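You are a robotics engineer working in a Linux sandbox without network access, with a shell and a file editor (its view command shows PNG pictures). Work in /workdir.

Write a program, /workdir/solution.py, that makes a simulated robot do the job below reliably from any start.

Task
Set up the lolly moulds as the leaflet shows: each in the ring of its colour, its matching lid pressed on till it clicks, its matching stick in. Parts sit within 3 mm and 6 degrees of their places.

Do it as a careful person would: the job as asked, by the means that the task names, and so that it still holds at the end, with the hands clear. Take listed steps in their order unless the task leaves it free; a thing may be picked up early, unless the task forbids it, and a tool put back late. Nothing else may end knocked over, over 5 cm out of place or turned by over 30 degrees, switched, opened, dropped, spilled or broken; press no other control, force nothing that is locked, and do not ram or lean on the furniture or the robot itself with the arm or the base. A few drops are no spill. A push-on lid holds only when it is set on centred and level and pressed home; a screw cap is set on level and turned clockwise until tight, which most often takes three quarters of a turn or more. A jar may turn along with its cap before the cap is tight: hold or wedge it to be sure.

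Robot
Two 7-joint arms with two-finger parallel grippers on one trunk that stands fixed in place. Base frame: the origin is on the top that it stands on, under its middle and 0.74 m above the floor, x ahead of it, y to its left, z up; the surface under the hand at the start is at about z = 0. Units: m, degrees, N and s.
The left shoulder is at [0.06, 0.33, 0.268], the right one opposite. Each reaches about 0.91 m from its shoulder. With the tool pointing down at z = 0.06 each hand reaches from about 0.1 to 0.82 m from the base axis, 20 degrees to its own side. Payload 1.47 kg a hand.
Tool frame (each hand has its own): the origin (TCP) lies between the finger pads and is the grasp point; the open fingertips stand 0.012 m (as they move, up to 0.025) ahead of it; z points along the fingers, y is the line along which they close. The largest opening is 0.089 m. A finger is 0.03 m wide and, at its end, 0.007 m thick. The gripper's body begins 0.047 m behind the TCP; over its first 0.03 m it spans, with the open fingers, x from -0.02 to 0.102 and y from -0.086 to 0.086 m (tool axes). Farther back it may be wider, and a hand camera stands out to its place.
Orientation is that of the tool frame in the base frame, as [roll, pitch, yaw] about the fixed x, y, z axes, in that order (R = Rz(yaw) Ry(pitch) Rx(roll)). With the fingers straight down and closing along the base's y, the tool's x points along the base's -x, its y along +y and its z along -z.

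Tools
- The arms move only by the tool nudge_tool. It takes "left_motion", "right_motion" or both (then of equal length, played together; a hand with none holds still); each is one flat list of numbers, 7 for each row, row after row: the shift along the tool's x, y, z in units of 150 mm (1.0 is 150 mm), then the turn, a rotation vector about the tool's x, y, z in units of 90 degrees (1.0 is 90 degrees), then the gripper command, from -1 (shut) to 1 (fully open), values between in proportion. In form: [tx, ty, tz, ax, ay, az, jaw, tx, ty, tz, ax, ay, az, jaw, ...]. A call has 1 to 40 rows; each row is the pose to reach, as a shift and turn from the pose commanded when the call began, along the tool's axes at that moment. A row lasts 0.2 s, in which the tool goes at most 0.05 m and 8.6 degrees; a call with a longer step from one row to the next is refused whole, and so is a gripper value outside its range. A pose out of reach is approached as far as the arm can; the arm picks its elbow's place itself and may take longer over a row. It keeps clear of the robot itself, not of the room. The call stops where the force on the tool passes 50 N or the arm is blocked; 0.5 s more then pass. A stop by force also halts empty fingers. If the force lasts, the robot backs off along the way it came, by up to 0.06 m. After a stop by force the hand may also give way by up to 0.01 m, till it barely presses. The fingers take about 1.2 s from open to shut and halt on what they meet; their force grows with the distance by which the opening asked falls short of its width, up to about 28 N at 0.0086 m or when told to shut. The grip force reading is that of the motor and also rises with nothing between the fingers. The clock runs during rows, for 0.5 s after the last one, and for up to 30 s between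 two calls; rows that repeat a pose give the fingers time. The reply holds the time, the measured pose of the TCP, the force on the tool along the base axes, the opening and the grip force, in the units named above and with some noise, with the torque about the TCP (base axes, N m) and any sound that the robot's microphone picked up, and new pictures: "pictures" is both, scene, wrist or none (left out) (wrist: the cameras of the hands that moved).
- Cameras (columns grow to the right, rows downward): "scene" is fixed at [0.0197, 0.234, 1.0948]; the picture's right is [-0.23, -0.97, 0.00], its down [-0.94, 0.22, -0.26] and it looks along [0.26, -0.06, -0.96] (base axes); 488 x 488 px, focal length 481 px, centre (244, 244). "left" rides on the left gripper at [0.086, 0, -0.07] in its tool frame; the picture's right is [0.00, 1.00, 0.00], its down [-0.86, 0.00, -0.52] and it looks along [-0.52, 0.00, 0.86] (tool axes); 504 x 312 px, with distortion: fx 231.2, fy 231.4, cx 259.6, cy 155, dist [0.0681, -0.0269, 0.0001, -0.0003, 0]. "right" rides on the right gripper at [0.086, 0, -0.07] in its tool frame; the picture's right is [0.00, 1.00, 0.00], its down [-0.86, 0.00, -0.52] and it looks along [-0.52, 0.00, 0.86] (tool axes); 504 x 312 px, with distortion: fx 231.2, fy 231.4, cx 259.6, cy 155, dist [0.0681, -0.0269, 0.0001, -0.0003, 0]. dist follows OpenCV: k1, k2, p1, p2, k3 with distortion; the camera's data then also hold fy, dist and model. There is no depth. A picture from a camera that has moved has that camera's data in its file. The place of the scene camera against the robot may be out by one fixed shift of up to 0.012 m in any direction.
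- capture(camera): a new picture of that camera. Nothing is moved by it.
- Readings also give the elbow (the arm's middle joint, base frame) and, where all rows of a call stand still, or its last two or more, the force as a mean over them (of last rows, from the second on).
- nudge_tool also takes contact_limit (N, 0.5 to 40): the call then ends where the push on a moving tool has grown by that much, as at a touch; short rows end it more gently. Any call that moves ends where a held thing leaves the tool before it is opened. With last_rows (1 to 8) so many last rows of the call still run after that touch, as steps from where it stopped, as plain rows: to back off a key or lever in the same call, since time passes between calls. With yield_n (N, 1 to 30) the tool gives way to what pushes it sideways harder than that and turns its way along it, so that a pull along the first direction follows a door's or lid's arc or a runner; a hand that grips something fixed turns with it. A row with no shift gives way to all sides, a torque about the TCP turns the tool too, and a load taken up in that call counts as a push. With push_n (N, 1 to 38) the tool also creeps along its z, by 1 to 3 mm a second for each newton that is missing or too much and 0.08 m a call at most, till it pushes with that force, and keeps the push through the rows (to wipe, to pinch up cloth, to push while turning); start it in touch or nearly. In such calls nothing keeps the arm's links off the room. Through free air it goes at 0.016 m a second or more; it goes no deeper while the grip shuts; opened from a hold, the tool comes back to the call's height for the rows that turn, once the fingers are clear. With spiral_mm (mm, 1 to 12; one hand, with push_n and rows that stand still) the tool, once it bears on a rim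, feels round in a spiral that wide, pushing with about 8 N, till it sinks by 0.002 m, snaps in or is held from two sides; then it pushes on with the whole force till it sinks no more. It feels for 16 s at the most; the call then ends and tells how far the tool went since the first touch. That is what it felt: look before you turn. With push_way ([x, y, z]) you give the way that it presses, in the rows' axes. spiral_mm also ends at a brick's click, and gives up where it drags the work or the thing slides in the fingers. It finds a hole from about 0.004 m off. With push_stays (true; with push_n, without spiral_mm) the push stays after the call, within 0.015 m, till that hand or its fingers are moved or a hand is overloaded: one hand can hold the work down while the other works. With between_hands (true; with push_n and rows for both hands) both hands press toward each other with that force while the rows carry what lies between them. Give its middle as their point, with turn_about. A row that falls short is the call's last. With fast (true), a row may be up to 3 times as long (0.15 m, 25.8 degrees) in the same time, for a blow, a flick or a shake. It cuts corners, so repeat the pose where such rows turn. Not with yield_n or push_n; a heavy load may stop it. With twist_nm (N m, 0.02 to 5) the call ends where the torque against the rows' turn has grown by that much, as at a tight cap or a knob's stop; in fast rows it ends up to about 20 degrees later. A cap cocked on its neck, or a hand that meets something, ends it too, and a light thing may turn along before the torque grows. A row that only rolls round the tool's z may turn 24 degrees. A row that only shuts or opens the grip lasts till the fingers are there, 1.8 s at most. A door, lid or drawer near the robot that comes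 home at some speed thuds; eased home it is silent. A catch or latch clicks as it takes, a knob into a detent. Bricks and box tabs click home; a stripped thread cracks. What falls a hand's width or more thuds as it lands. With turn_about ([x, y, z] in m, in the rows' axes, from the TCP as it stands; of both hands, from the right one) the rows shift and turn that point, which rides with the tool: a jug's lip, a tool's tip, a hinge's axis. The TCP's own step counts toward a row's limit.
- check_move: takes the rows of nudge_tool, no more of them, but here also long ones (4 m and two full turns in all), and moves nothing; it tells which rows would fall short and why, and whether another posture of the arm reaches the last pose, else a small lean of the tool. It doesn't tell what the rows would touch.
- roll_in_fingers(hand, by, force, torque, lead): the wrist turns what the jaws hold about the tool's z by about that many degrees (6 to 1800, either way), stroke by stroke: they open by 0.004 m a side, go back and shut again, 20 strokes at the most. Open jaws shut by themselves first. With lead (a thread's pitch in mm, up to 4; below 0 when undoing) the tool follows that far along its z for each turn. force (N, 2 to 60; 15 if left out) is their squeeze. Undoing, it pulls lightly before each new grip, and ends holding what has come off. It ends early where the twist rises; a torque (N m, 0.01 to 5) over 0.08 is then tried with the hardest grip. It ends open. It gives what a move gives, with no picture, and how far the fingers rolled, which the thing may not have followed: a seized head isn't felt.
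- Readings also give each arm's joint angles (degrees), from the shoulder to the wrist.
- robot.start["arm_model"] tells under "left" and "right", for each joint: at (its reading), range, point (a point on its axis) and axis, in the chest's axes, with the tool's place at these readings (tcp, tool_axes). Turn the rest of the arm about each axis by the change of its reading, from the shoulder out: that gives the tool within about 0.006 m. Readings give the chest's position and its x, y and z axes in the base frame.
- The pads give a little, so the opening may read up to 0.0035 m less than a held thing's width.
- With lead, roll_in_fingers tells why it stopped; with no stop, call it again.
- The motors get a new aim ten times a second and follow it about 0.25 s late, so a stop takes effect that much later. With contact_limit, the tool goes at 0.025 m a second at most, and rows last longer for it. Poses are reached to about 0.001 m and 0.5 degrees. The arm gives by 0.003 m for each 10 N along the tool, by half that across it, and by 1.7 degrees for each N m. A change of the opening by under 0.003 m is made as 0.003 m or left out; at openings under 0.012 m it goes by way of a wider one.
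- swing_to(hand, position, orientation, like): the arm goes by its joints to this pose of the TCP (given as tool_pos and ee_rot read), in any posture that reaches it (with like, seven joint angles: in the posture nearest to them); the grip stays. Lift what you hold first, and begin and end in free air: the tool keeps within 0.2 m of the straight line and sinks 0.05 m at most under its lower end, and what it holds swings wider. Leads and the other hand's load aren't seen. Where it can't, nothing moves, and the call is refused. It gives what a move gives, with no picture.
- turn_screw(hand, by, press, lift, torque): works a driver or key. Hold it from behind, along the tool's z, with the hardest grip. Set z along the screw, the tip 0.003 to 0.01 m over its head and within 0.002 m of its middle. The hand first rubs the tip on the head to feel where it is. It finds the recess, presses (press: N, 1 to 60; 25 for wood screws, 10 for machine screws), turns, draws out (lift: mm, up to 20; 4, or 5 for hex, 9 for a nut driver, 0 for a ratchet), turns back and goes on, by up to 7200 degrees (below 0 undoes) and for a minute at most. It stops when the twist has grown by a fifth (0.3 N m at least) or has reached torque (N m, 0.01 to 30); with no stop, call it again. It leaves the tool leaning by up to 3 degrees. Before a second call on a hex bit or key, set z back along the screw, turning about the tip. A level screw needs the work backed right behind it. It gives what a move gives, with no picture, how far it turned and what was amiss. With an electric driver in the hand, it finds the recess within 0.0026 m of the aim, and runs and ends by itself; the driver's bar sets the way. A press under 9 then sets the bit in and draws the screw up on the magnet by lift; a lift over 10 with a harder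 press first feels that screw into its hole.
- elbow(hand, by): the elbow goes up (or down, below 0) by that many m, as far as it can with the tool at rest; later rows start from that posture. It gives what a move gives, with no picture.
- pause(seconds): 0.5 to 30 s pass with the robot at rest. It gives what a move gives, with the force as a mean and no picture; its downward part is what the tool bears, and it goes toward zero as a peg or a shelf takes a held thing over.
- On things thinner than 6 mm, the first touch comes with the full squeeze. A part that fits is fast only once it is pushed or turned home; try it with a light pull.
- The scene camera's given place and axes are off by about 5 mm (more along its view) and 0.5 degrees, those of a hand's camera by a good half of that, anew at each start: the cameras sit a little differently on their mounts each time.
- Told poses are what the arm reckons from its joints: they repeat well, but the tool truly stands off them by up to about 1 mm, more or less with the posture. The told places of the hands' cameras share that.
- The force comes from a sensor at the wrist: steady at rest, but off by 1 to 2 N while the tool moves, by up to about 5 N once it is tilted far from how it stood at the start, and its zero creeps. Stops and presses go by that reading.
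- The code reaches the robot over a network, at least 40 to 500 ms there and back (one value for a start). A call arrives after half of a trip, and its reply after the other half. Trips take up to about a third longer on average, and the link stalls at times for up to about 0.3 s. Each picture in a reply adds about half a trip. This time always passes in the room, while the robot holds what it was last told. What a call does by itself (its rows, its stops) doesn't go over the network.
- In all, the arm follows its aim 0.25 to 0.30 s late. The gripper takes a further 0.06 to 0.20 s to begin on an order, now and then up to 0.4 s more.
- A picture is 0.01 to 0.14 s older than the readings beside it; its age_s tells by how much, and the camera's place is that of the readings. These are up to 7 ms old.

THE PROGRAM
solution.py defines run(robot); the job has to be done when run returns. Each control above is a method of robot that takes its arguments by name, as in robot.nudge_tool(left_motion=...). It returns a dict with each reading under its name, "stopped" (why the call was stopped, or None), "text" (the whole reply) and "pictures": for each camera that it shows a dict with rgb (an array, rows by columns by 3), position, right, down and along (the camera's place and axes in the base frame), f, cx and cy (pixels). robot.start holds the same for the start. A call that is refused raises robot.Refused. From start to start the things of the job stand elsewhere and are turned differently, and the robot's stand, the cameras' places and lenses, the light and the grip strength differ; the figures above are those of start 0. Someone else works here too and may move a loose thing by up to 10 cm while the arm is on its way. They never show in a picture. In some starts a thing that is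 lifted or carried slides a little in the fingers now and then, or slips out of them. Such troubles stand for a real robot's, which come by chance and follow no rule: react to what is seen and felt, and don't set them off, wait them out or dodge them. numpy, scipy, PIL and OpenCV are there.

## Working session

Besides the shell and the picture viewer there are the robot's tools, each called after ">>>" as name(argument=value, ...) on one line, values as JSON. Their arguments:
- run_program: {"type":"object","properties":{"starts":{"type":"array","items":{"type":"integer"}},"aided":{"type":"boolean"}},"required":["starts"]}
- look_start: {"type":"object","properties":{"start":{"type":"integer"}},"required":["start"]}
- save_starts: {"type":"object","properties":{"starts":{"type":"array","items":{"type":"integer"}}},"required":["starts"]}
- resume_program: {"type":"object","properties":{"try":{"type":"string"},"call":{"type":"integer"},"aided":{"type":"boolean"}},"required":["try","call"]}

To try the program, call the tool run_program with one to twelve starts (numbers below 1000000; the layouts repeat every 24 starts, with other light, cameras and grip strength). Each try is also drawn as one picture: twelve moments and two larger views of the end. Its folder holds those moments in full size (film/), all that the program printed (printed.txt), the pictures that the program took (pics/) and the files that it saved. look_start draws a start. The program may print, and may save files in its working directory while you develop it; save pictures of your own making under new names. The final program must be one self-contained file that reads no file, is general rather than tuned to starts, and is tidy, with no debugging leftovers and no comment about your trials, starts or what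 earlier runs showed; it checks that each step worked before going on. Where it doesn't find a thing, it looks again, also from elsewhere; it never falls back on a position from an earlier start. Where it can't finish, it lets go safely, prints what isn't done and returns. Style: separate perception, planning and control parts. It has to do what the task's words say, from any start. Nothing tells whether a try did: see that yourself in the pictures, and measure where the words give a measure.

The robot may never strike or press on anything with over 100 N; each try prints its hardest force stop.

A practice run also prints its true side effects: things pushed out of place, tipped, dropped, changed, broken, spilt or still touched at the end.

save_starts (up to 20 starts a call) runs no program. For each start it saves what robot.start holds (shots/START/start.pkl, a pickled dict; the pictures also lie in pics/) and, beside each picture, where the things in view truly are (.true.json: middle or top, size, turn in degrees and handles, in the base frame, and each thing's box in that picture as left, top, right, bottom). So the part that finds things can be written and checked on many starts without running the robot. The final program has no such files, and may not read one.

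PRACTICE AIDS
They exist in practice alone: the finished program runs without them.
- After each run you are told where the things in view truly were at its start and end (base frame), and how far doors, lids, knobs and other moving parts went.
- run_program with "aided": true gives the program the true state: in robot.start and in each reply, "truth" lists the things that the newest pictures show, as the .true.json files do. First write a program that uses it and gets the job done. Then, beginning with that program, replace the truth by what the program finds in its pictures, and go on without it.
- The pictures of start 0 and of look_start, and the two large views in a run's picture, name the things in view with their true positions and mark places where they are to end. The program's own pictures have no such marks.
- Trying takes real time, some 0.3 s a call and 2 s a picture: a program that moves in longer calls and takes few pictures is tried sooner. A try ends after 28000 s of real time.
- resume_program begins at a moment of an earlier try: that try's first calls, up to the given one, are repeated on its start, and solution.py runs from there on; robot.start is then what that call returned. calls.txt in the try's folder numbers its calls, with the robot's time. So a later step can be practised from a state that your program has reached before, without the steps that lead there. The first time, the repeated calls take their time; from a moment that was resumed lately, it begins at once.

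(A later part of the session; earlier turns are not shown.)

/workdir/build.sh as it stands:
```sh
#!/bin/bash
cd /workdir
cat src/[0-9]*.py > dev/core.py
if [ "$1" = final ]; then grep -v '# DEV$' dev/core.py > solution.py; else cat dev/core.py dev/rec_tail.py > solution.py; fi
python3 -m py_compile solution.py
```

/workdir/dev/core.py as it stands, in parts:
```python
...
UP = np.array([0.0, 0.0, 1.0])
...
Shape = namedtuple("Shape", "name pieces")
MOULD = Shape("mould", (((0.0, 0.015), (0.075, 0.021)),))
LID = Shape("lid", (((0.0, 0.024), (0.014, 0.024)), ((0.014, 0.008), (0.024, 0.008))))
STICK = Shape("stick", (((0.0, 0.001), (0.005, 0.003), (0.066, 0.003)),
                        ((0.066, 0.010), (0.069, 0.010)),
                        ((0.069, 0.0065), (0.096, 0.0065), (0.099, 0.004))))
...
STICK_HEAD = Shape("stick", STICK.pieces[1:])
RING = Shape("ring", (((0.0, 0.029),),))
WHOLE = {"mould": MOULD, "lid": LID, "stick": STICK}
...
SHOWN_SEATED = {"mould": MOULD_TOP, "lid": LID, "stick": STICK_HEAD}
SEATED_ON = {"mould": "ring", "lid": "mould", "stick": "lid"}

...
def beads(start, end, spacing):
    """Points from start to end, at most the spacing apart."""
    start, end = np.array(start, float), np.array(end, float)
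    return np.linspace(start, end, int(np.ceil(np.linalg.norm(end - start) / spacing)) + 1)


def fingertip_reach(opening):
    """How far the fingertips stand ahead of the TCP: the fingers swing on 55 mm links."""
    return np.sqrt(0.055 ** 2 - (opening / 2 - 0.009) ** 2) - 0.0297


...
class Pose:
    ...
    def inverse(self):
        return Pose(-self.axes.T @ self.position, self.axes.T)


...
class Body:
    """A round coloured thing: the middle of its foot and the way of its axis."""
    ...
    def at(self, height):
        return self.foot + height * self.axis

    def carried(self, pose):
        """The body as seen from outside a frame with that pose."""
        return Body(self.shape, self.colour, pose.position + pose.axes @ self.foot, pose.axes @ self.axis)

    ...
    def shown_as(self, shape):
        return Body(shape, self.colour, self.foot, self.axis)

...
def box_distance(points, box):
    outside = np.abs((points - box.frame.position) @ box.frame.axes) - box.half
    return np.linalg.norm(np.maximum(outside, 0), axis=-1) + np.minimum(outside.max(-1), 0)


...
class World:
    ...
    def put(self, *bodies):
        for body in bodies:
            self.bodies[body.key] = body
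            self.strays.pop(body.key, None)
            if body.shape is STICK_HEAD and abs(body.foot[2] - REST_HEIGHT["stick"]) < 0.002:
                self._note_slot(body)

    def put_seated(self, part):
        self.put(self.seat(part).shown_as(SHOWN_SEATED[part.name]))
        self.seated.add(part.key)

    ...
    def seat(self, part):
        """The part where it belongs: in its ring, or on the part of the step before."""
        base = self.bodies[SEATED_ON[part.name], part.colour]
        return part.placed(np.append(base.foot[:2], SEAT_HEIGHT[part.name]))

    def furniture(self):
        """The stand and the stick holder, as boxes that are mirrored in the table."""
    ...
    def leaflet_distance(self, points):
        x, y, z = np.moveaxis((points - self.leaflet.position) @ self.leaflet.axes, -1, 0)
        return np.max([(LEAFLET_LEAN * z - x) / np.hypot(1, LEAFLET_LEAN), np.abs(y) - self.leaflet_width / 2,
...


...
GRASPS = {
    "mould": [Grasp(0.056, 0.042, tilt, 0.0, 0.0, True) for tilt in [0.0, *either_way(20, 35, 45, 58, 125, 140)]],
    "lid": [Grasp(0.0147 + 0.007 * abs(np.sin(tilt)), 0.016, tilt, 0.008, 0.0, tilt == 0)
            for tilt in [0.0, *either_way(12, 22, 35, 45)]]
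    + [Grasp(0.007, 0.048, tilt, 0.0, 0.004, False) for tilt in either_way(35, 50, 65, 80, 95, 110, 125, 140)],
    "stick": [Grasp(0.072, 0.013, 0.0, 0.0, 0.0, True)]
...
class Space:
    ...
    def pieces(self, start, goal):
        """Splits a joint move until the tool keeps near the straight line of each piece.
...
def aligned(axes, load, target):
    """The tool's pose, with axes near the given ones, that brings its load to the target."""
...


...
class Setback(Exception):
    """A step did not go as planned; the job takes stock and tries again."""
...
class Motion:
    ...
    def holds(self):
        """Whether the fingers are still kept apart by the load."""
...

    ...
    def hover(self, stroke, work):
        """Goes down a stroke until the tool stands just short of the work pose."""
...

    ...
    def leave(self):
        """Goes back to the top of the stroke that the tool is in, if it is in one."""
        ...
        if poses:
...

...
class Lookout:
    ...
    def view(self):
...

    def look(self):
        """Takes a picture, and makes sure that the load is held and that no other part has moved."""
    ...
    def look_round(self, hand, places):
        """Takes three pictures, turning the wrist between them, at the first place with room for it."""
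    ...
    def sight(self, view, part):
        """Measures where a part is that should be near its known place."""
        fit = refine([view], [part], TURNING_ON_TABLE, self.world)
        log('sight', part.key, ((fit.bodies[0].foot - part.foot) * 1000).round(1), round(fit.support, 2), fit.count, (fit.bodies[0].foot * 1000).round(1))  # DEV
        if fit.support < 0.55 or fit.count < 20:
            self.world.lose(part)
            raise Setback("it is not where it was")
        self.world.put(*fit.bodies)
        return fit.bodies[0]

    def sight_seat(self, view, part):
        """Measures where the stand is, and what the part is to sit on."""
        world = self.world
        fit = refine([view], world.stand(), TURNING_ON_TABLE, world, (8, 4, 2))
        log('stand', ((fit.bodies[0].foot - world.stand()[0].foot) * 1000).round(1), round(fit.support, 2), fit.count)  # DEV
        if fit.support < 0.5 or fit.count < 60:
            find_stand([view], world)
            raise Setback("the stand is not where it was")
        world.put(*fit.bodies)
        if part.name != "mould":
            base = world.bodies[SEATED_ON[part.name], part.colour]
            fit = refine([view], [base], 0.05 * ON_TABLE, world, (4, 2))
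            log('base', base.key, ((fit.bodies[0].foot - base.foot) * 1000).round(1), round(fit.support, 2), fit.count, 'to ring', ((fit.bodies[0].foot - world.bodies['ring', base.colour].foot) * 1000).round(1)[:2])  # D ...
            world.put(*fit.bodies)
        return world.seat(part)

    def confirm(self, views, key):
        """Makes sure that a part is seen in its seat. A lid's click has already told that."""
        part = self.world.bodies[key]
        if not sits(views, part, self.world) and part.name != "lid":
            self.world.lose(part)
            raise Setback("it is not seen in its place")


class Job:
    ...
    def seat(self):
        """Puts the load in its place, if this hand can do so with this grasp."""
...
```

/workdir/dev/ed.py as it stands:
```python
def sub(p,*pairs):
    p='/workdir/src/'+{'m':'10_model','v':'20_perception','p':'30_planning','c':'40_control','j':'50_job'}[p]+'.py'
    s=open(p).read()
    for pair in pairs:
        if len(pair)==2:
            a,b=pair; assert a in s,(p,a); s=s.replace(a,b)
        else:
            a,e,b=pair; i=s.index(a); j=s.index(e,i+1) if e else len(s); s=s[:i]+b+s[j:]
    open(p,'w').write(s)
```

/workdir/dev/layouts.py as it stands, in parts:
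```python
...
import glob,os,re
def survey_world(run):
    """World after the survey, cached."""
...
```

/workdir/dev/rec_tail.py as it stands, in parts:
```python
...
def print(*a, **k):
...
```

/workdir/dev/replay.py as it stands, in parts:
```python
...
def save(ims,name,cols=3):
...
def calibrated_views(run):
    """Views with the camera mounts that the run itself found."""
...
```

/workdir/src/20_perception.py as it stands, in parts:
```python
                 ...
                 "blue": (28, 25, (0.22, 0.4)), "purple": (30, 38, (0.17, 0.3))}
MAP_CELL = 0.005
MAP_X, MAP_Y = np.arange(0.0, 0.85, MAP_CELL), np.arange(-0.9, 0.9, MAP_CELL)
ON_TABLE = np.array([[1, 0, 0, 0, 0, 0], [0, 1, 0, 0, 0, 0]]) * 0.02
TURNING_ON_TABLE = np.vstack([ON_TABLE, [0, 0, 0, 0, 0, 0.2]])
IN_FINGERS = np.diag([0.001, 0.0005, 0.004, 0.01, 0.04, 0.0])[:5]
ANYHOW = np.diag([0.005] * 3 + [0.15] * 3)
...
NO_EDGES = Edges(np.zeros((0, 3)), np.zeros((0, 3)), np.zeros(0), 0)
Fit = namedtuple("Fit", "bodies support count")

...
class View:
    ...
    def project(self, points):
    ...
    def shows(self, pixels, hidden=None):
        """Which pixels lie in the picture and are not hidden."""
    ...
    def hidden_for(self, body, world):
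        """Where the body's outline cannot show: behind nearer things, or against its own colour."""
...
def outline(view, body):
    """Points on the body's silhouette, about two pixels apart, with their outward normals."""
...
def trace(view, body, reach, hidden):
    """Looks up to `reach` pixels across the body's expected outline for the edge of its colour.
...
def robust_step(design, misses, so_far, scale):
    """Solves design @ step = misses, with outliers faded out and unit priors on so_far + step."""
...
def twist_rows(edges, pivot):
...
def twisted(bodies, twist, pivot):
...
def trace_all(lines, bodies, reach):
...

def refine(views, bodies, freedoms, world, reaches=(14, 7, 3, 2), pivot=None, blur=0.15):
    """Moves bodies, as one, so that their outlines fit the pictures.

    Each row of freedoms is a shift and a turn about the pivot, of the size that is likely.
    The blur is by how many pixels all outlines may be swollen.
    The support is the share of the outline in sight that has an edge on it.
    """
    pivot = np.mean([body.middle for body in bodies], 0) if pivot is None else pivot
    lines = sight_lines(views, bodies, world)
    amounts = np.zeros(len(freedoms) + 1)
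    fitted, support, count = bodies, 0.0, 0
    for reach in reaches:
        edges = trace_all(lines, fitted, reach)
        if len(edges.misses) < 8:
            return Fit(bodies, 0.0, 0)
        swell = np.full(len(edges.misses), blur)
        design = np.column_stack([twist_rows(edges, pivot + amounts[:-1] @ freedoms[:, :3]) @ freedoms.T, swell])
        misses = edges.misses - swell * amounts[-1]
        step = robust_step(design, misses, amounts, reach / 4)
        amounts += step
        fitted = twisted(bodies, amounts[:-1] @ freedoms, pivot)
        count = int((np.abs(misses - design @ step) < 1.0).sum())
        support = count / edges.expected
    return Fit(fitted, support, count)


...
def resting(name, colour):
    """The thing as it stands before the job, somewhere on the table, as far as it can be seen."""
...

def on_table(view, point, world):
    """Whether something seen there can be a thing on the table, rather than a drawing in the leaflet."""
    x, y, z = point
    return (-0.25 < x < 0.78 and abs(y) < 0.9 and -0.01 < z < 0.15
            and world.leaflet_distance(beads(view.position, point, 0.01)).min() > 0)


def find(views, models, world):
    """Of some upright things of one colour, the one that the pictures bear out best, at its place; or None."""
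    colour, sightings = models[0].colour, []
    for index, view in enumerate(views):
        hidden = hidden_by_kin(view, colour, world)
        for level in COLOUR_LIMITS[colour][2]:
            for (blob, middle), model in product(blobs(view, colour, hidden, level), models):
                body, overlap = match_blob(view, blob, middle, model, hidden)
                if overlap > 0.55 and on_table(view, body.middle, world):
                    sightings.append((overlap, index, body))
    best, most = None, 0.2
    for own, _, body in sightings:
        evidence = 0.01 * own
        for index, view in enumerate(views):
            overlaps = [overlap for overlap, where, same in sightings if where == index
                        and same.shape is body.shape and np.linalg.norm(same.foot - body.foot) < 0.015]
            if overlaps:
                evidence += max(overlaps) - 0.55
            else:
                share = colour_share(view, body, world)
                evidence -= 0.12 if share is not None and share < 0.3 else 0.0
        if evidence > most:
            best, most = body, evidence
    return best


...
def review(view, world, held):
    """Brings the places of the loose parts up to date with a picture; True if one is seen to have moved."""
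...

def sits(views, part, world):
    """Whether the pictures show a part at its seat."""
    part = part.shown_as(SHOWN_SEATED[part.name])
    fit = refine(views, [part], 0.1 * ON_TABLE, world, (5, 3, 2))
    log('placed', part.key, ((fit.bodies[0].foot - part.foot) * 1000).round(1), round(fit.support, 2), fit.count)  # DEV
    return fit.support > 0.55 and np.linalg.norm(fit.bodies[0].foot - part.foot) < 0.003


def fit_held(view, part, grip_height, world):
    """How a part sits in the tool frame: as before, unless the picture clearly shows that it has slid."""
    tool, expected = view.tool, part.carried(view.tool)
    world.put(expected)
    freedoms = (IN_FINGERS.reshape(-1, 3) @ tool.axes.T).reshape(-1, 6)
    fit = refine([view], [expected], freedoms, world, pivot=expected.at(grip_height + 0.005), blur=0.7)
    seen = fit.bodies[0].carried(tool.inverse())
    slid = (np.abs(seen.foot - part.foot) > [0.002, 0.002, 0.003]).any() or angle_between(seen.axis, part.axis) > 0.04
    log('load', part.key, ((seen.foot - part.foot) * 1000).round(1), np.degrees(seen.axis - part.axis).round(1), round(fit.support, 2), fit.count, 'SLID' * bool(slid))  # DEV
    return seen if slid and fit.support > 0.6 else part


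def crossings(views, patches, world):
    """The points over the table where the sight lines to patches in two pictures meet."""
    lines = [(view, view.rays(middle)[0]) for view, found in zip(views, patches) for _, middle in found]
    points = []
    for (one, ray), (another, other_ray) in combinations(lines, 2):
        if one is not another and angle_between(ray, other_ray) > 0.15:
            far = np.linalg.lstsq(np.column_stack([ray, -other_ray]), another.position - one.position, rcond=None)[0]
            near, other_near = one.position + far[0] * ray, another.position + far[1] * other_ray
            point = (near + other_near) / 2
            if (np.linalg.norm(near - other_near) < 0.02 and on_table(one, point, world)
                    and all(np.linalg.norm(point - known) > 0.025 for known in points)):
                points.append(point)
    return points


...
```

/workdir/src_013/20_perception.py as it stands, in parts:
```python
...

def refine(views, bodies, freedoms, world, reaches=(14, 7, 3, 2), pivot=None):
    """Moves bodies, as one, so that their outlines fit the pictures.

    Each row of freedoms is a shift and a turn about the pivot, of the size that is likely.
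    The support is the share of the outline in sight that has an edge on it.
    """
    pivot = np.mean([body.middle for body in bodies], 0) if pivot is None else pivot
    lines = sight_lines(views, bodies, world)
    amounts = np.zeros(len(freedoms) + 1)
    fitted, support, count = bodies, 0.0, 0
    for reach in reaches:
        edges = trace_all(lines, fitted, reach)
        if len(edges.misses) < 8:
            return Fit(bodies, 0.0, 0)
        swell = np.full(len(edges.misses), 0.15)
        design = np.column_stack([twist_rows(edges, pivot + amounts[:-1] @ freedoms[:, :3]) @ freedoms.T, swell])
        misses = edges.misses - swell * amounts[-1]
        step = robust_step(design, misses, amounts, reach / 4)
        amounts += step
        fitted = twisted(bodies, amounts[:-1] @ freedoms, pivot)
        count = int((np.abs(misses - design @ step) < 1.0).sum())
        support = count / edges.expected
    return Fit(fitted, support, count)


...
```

View /workdir/dev/a.png

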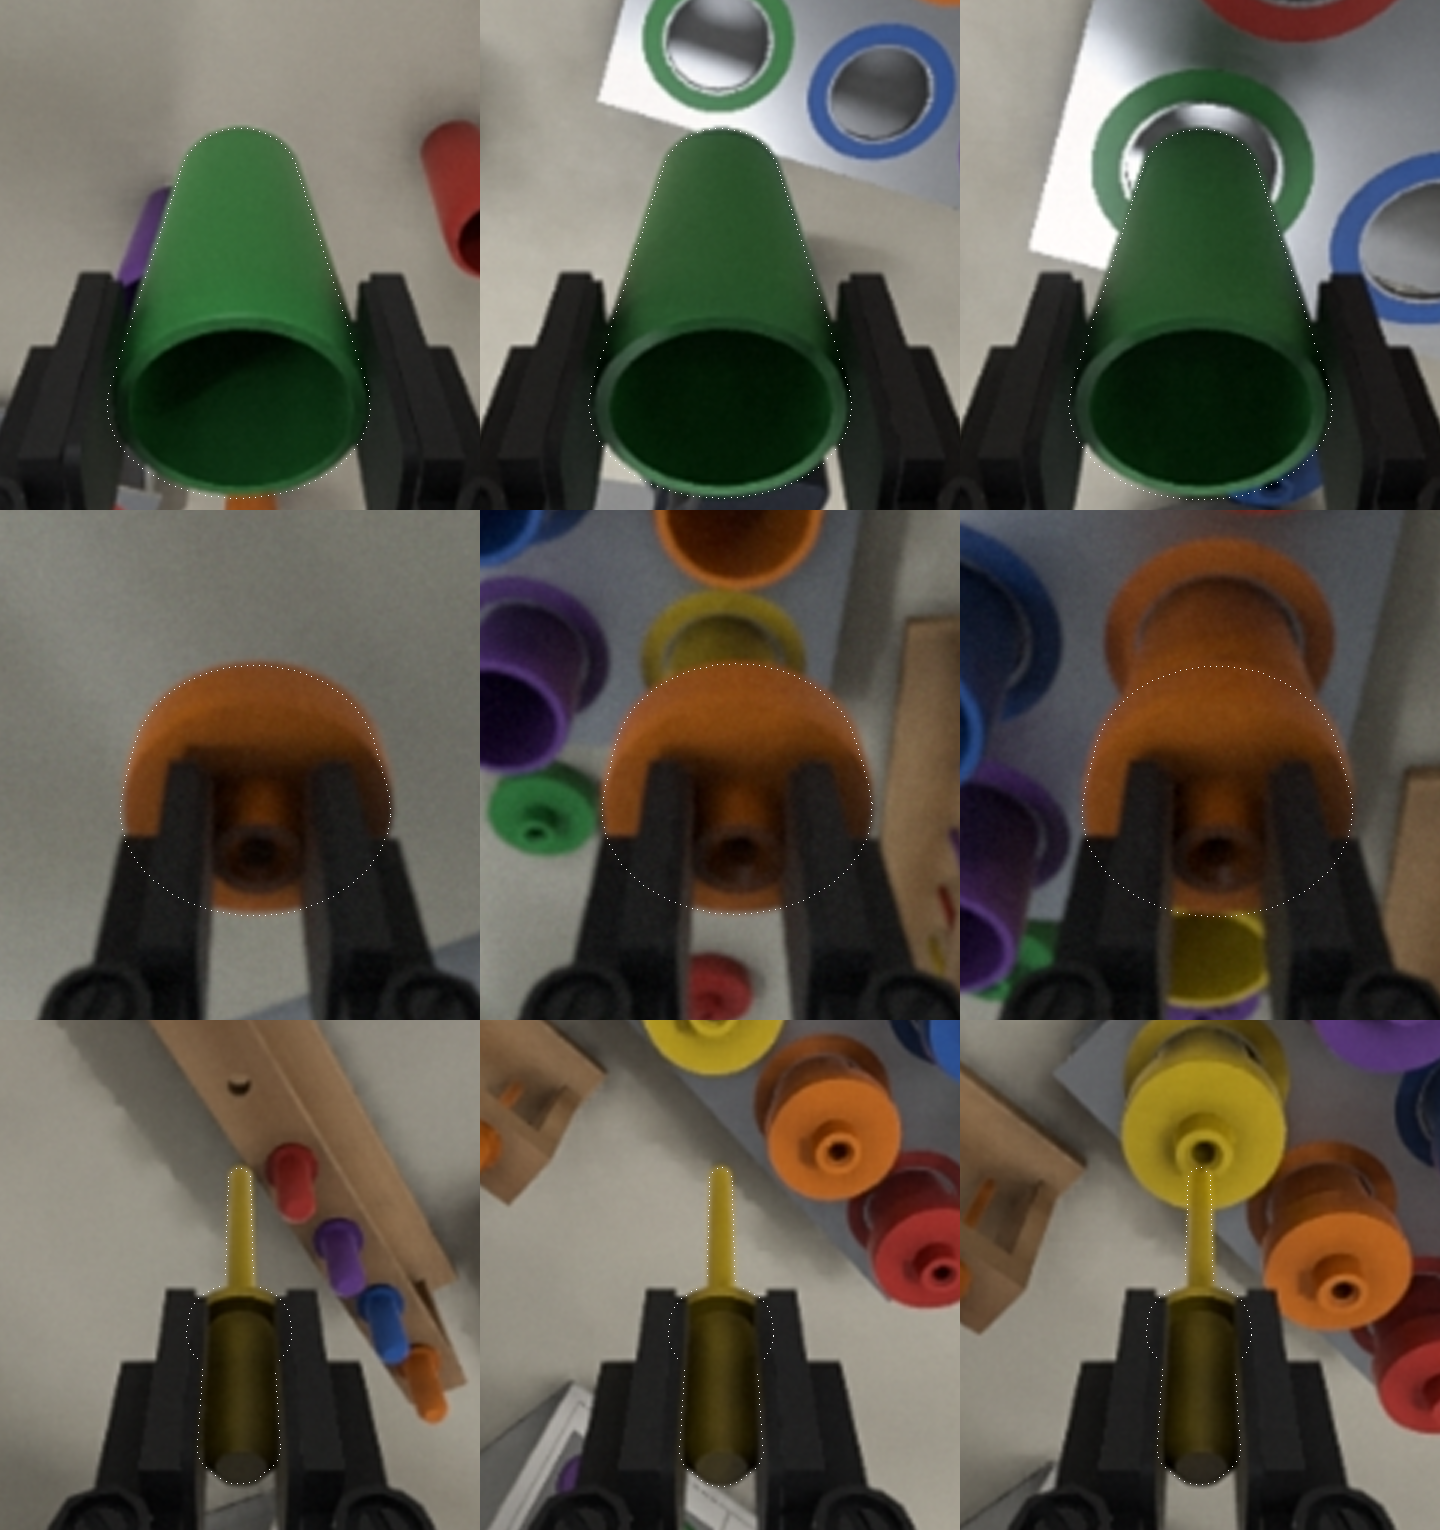

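```bash
cd /workdir/dev && python3 - <<'EOF'
from ed import sub
sub('v',
('Fit = namedtuple("Fit", "bodies support count")','Fit = namedtuple("Fit", "bodies support in_sight")'),
("    The support is the share of the outline in sight that has an edge on it.\n","    Of the outline's points that are in sight, the support is the share with an edge on it.\n"),
("    The blur is by how many pixels all outlines may be swollen.\n",""),
(", pivot=None, blur=0.15):",", pivot=None):"),
("    fitted, support, count = bodies, 0.0, 0\n","    return Fit(fitted, support, count)",
'''    fit = Fit(bodies, 0.0, 0)
    for reach in reaches:
        edges = trace_all(lines, fit.bodies, reach)
        if len(edges.misses) < 8:
            return Fit(bodies, 0.0, edges.expected)
        swell = np.full(len(edges.misses), SWELL)
        design = np.column_stack([twist_rows(edges, pivot + amounts[:-1] @ freedoms[:, :3]) @ freedoms.T, swell])
        misses = edges.misses - swell * amounts[-1]
        step = robust_step(design, misses, amounts, reach / 4)
        amounts += step
        fit = Fit(twisted(bodies, amounts[:-1] @ freedoms, pivot),
                  (np.abs(misses - design @ step) < 1.0).sum() / edges.expected, edges.expected)
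'''),
("    return Fit(fitted, support, count)","    return fit"),
("MAP_CELL = 0.005\n","# By about so many pixels a blurred outline may be swollen or shrunk.\nSWELL = 0.2\nMAP_CELL = 0.005\n"),
("def sits(","def crossings(",
'''def sits(views, part, world):
    """Whether the pictures show a part at its seat; None if too little of it would be in sight to tell."""
    part = part.shown_as(SHOWN_SEATED[part.name])
    fit = refine(views, [part], 0.05 * ON_TABLE, world, (4, 2))
    log('placed', part.key, ((fit.bodies[0].foot - part.foot) * 1000).round(1), round(fit.support, 2), fit.in_sight)  # DEV
    if fit.in_sight < 15:
        return None
    return bool(fit.support > 0.5 and np.linalg.norm(fit.bodies[0].foot - part.foot) < 0.003)


def fit_held(view, part, grip_height, world):
    """How a part sits in the tool frame: as before, unless a slide explains its outline clearly better."""
    tool, expected = view.tool, part.carried(view.tool)
    world.put(expected)
    steady = refine([view], [expected], 0.0002 * np.eye(6)[:3], world, (3, 2))
    log('load', part.key, round(steady.support, 2), steady.in_sight)  # DEV
    if steady.support > 0.92 or steady.in_sight < 20:
        return part
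    freedoms, pivot = (IN_FINGERS.reshape(-1, 3) @ tool.axes.T).reshape(-1, 6), expected.at(grip_height + 0.005)
    starts = [twisted([expected], slide * freedoms[2] + swing * freedoms[4], pivot)
              for swing in (0, -2, 2) for slide in (0, 1, 2, 3, -1)]
    best = max((refine([view], start, freedoms, world, (5, 3, 2), pivot) for start in starts),
               key=lambda fit: fit.support * fit.in_sight / (fit.in_sight + 5))
    seen = best.bodies[0].carried(tool.inverse())
    slid = best.support > max(0.8, steady.support + 0.07)
    log('slide', ((seen.foot - part.foot) * 1000).round(1), np.degrees(seen.axis - part.axis).round(1), round(best.support, 2), best.in_sight, 'SLID' * bool(slid))  # DEV
    return seen if slid else part


'''),
("round(fit.support, 2), fit.count)","round(fit.support, 2), fit.in_sight)"),
('''    return (-0.25 < x < 0.78 and abs(y) < 0.9 and -0.01 < z < 0.15
            and world.leaflet_distance(beads(view.position, point, 0.01)).min() > 0)''',
'''    borne = z < 0.06 or any(box_distance(point, box) < 0.08 for box in world.furniture())
    return (-0.25 < x < 0.78 and abs(y) < 0.9 and -0.01 < z < 0.15 and (borne or in_holder)
            and world.leaflet_distance(beads(view.position, point, 0.01)).min() > 0)'''),
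("def on_table(view, point, world):","def on_table(view, point, world, in_holder=False):"),
("on_table(view, body.middle, world):","on_table(view, body.middle, world, body.shape is STICK_HEAD):"),
)
sub('j',
("round(fit.support, 2), fit.count","round(fit.support, 2), fit.in_sight"),
("fit.support < 0.55 or fit.count < 20","fit.support < 0.55 or fit.in_sight < 20"),
("fit.support < 0.5 or fit.count < 60","fit.support < 0.5 or fit.in_sight < 80"),
('''        """Makes sure that a part is seen in its seat. A lid's click has already told that."""''','''        """Gives up a seated part if it is seen not to be there. For a lid its click counts."""'''),
("if not sits(views, part, self.world) and","if sits(views, part, self.world) is False and"),
)
EOF
cd /workdir && ./build.sh && cd dev && cat > t_held.py <<'EOF'
from replay import *
from layouts import survey_world
run=sys.argv[1]
vs,log,txt=calibrated_views(run); V={v.call:v for v in vs}
w0,_=survey_world(run)
calls=[(int(m[1]),m[2],m[3]) for m in re.finditer(r"\n(\d+) None[^\n]*\n\s+load \('(\w+)', '(\w+)'\)",txt)]
res={}; import copy
w=copy.deepcopy(w0); last=None; idx=0
for n,name,c in calls:
    if last and last!=(name,c): w.put_seated(resting(*last)); idx=0
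    last=(name,c); idx+=1
    v=V[n]; g=GRASPS[name][0]
    if v.tool.axes[2,2]>-0.99 or idx>3: continue
    true=Body(WHOLE[name],c,np.array([0,0,fingertip_reach(g.width)+g.tip]),-UP)
    for case,(dx,dz,t) in dict(none=(0,0,0),z3=(0,3,0),z6=(0,6,0),t3=(0,0,3),tm6z4=(0,4,-6),x3=(3,0,0)).items():
        believed=twisted([true],np.array([-dx/1e3,0,-dz/1e3,0,-np.radians(t),0]),true.at(g.tip+0.008))[0]
        got=fit_held(v,believed,g.tip,w)
        res.setdefault((name,case,idx),[]).append([*((got.foot-true.foot)*1000)[[0,2]],np.degrees(got.axis[0]),got is not believed])
for name in WHOLE:
  for case in 'none z3 z6 t3 tm6z4 x3'.split():
    print(name,case.ljust(6),' | '.join(f"{int(a[:,3].sum())}/{len(a)} max x{np.abs(a[:,0]).max():.1f} z{np.abs(a[:,1]).max():.1f} t{np.abs(a[:,2]).max():.1f}" for i in (1,2,3) for a in [np.array(res[name,case,i],float)]))
EOF
time python3 t_held.py 015_start2
```

```text
mould none   3/6 max x1.2 z0.2 t1.3 | 0/6 max x0.0 z0.0 t0.0 | 1/6 max x1.4 z0.1 t0.5
mould z3     6/6 max x1.2 z0.7 t1.5 | 5/6 max x1.3 z3.0 t1.7 | 6/6 max x2.1 z1.3 t3.4
mould z6     6/6 max x1.3 z0.4 t1.5 | 6/6 max x1.4 z1.1 t1.7 | 6/6 max x3.3 z1.3 t4.0
mould t3     5/6 max x3.3 z0.9 t3.0 | 6/6 max x1.3 z1.0 t1.9 | 4/6 max x3.3 z1.2 t4.6
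mould tm6z4  6/6 max x1.2 z1.1 t1.4 | 6/6 max x1.3 z1.2 t1.2 | 6/6 max x4.0 z1.5 t2.4
mould x3     4/6 max x3.0 z1.4 t0.6 | 6/6 max x1.0 z1.7 t1.1 | 6/6 max x2.6 z1.5 t3.3
lid none   2/4 max x1.8 z1.6 t2.6 | 0/4 max x0.0 z0.0 t0.0 | 1/6 max x1.3 z0.1 t2.7
lid z3     4/4 max x2.0 z1.7 t2.8 | 4/4 max x2.0 z1.3 t2.3 | 6/6 max x2.5 z3.0 t5.3
lid z6     4/4 max x2.0 z1.9 t2.8 | 4/4 max x2.1 z1.3 t2.3 | 6/6 max x2.1 z1.9 t3.5
lid t3     4/4 max x1.9 z1.7 t2.4 | 4/4 max x1.8 z1.0 t1.9 | 6/6 max x1.9 z1.7 t2.3
lid tm6z4  3/4 max x2.4 z4.1 t6.0 | 4/4 max x2.2 z1.3 t2.8 | 2/6 max x2.4 z4.1 t6.0
lid x3     4/4 max x1.4 z1.1 t2.3 | 4/4 max x1.3 z0.7 t2.1 | 6/6 max x1.7 z1.7 t3.5
stick none   5/6 max x1.7 z2.7 t1.4 | 4/6 max x1.2 z2.6 t1.0 | 5/6 max x4.5 z6.0 t3.5
stick z3     5/6 max x2.6 z5.6 t1.7 | 6/6 max x1.7 z6.1 t1.3 | 5/6 max x7.7 z4.0 t5.5
stick z6     6/6 max x3.0 z6.8 t1.3 | 6/6 max x3.4 z3.6 t2.4 | 5/6 max x7.1 z6.0 t5.1
stick t3     6/6 max x2.5 z5.3 t1.9 | 5/6 max x4.2 z6.3 t3.0 | 6/6 max x10.7 z4.2 t7.7
stick tm6z4  6/6 max x2.7 z6.4 t1.4 | 6/6 max x3.4 z3.7 t2.4 | 5/6 max x8.4 z5.8 t6.0
stick x3     5/6 max x4.2 z8.7 t2.3 | 6/6 max x1.6 z7.7 t2.3 | 5/6 max x10.3 z8.0 t5.1
real	0m32.749s
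user	0m32.620s
sys	0m1.179s
```

```bash
cd /workdir/dev && cat > t_held2.py <<'EOF'
from replay import *
from layouts import survey_world
run=sys.argv[1]
vs,log,txt=calibrated_views(run); V={v.call:v for v in vs}
w,_=survey_world(run)
calls=[(int(m[1]),m[2],m[3]) for m in re.finditer(r"\n(\d+) None[^\n]*\n\s+load \('(\w+)', '(\w+)'\)",txt)]
last=None; idx=0; ims=[]
for n,name,c in calls:
    if last and last!=(name,c): w.put_seated(resting(*last)); idx=0
    last=(name,c); idx+=1
    v=V[n]; g=GRASPS[name][0]
    if v.tool.axes[2,2]>-0.99 or idx!=1: continue
    b=Body(WHOLE[name],c,np.array([0,0,fingertip_reach(g.width)+g.tip]),-UP).carried(v.tool); w.put(b)
    hid=v.hidden_for(b,w); e=trace(v,b,3,hid)
    S=4; im=cv2.resize(v.raw,None,fx=S,fy=S,interpolation=cv2.INTER_CUBIC)
    pts,nr=outline(v,b); px=v.project(pts); seen=v.shows(px,hid)&v.shows(px+2*nr,hid)
    for p in px[seen]: cv2.circle(im,tuple(np.round((p+.5)*S).astype(int)),2,(255,0,255),-1)
    for p,m in zip(v.project(e.points),e.misses):
        k=np.argmin(np.linalg.norm(px-p,axis=1)); a=np.round((p+.5)*S).astype(int); q=np.round((p+.5+nr[k]*m*4)*S).astype(int)
        cv2.circle(im,tuple(a),2,(255,255,255),-1); cv2.line(im,tuple(a),tuple(q),(0,255,255),1)
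    y0={'mould':120,'lid':120,'stick':125}[name]
    if name!='mould' or c in('red','green'): ims.append(im[S*y0:S*(y0+140),S*208:S*318])
save(ims,'a.png',4)
EOF
python3 t_held2.py 015_start2
```

```text
(no output)
```

View /workdir/dev/a.png

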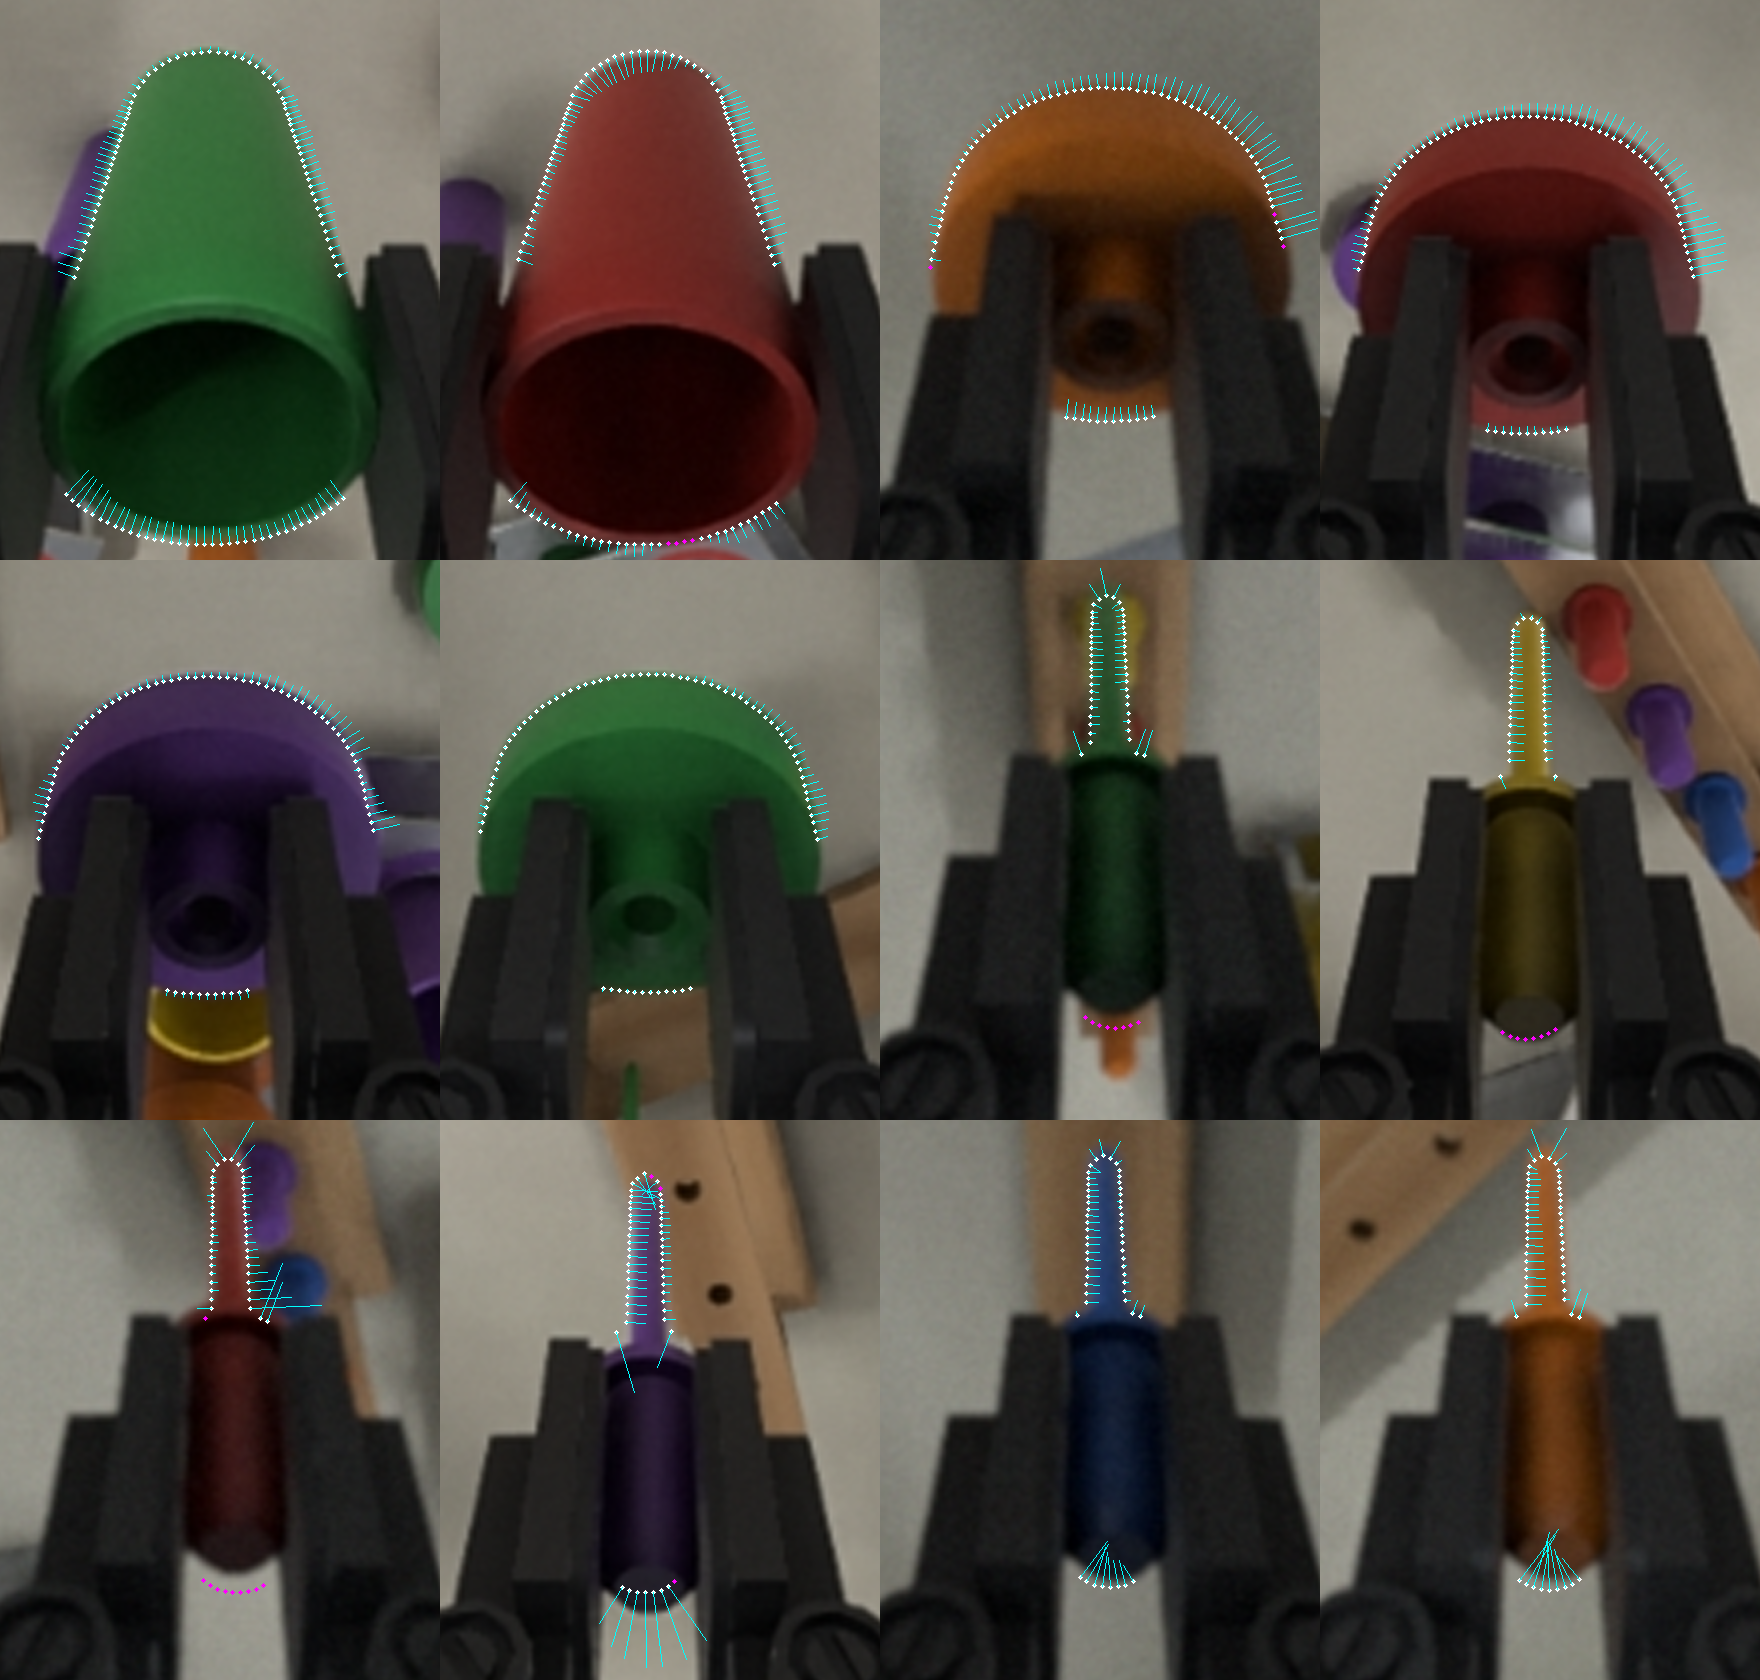

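```bash
cd /workdir/dev && python3 - <<'EOF'
from ed import sub
sub('m',
('RING = Shape("ring"','STICK_BLADE = Shape("stick", STICK.pieces[:2])\nRING = Shape("ring"'),
('SEATED_ON = {','SHOWN_HELD = {"mould": MOULD, "lid": LID, "stick": STICK_BLADE}\nSEATED_ON = {'))
sub('v',
("IN_FINGERS = np.diag([0.001, 0.0005, 0.004, 0.01, 0.04, 0.0])[:5]","IN_FINGERS = np.diag([0.0003, 0.0005, 0.003, 0.005, 0.02, 0.0])[:5]"),
("def fit_held(","def crossings(",
'''def fit_held(view, part, grip_height, world):
    """How a part sits in the tool frame: as before, unless it is clearly seen to have slid or swung."""
    tool = view.tool
    expected = part.shown_as(SHOWN_HELD[part.name]).carried(tool)
    freedoms, pivot = (IN_FINGERS.reshape(-1, 3) @ tool.axes.T).reshape(-1, 6), expected.at(grip_height + 0.005)
    fit = refine([view], [expected], freedoms, world, (12, 8, 5, 3, 2), pivot)
    seen = fit.bodies[0].shown_as(part.shape).carried(tool.inverse())
    slid = (np.abs(seen.foot - part.foot) > DEAD).any()
    log('load', part.key, ((seen.foot - part.foot) * 1000).round(1), np.degrees(seen.axis - part.axis).round(1), round(fit.support, 2), fit.in_sight, 'SLID' * bool(slid))  # DEV
    return seen if slid and fit.support > 0.6 else part
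DEAD = 0


'''))
EOF
cd /workdir && ./build.sh && cd dev && sed -i 's/idx>3/idx>2/; s/for i in (1,2,3)/for i in (1,2)/' t_held.py && time python3 t_held.py 015_start2
```

```text
mould none   6/6 max x1.1 z3.4 t1.2 | 6/6 max x0.9 z1.6 t0.8
mould z3     6/6 max x1.1 z4.2 t1.2 | 6/6 max x1.3 z3.3 t0.8
mould z6     6/6 max x1.1 z5.0 t1.2 | 6/6 max x1.7 z4.3 t1.3
mould t3     6/6 max x1.6 z1.0 t1.4 | 6/6 max x1.2 z1.8 t1.3
mould tm6z4  6/6 max x3.0 z8.8 t2.5 | 6/6 max x4.4 z9.0 t3.7
mould x3     6/6 max x2.6 z2.8 t1.7 | 6/6 max x1.7 z3.6 t1.9
lid none   4/4 max x1.0 z0.6 t1.7 | 4/4 max x0.9 z0.4 t1.6
lid z3     4/4 max x1.0 z0.7 t1.8 | 4/4 max x1.0 z0.3 t1.6
lid z6     4/4 max x1.1 z0.8 t1.8 | 4/4 max x1.0 z0.3 t1.7
lid t3     4/4 max x0.4 z0.4 t0.8 | 4/4 max x0.4 z1.0 t1.3
lid tm6z4  4/4 max x1.9 z1.9 t3.6 | 4/4 max x1.9 z1.4 t3.5
lid x3     4/4 max x2.1 z3.1 t0.7 | 4/4 max x2.4 z3.8 t0.9
stick none   6/6 max x1.1 z3.5 t0.8 | 6/6 max x1.3 z2.3 t1.0
stick z3     6/6 max x1.2 z3.3 t0.9 | 6/6 max x1.3 z2.1 t0.9
stick z6     6/6 max x1.4 z3.3 t1.0 | 6/6 max x1.4 z2.2 t1.0
stick t3     6/6 max x2.3 z4.3 t1.6 | 6/6 max x2.3 z4.1 t1.6
stick tm6z4  6/6 max x7.7 z7.7 t5.5 | 6/6 max x7.5 z6.5 t5.4
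stick x3     6/6 max x2.3 z7.4 t1.7 | 6/6 max x2.2 z6.5 t1.6
real	0m4.656s
user	0m3.993s
sys	0m0.886s
```

```bash
cd /workdir/dev && python3 - <<'EOF'
from ed import sub
sub('v',
("> DEAD).any()","> LEAST_SLIDE).any()"),("DEAD = 0\n",""),
("ANYHOW = np","LEAST_SLIDE = np.array([0.002, 0.002, 0.0045])\nANYHOW = np"))
sub('j',
("    def look(self):","    def look_round(",
'''    def look(self):
        """Takes a picture, sees how the load sits in the fingers, and makes sure that no other part has moved."""
        view, load = self.view(), self.motion.load
        if load:
            if not self.motion.holds():
                raise Setback("it slipped from the fingers")
            self.motion.load = load._replace(part=fit_held(view, load.part, load.grasp.tip, self.world))
            self.world.put(self.motion.load.part.carried(view.tool))
        if review(view, self.world, load and load.part.key):
            raise Setback("something has been moved")
        return view

'''),
("""        motion.leave()
        lookout.look()
""","""        motion.leave()
"""),
("""        lookout.look()
        clicks, work = self.control.clicks, aligned(stroke.work.axes, motion.load.part, target)
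""",""),
("""        motion.hover(stroke, aligned(stroke.work.axes, motion.load.part, target))
""","""        work, clicks = aligned(stroke.work.axes, motion.load.part, target), self.control.clicks
        motion.hover(stroke, work)
"""))
sub('p',("else 0.004) + 0.008","else 0.004) + 0.011"))
EOF
cd /workdir && ./build.sh && cat > dev/sum.sh <<'EOF'
#!/bin/bash
# summary of the runs whose number is given
for d in $(ls -d /workdir/runs/$1_start* | sort -t t -k3 -n); do echo "## $(basename $d)"; grep -E "PRINT|NOTE|REFUSED|gone|no route|fallen|neck|SLID|Traceback" $d/calls.log | cut -c1-${2:-170} | head -${3:-25}; done
EOF
chmod +x dev/sum.sh
```

```text
(no output)
```

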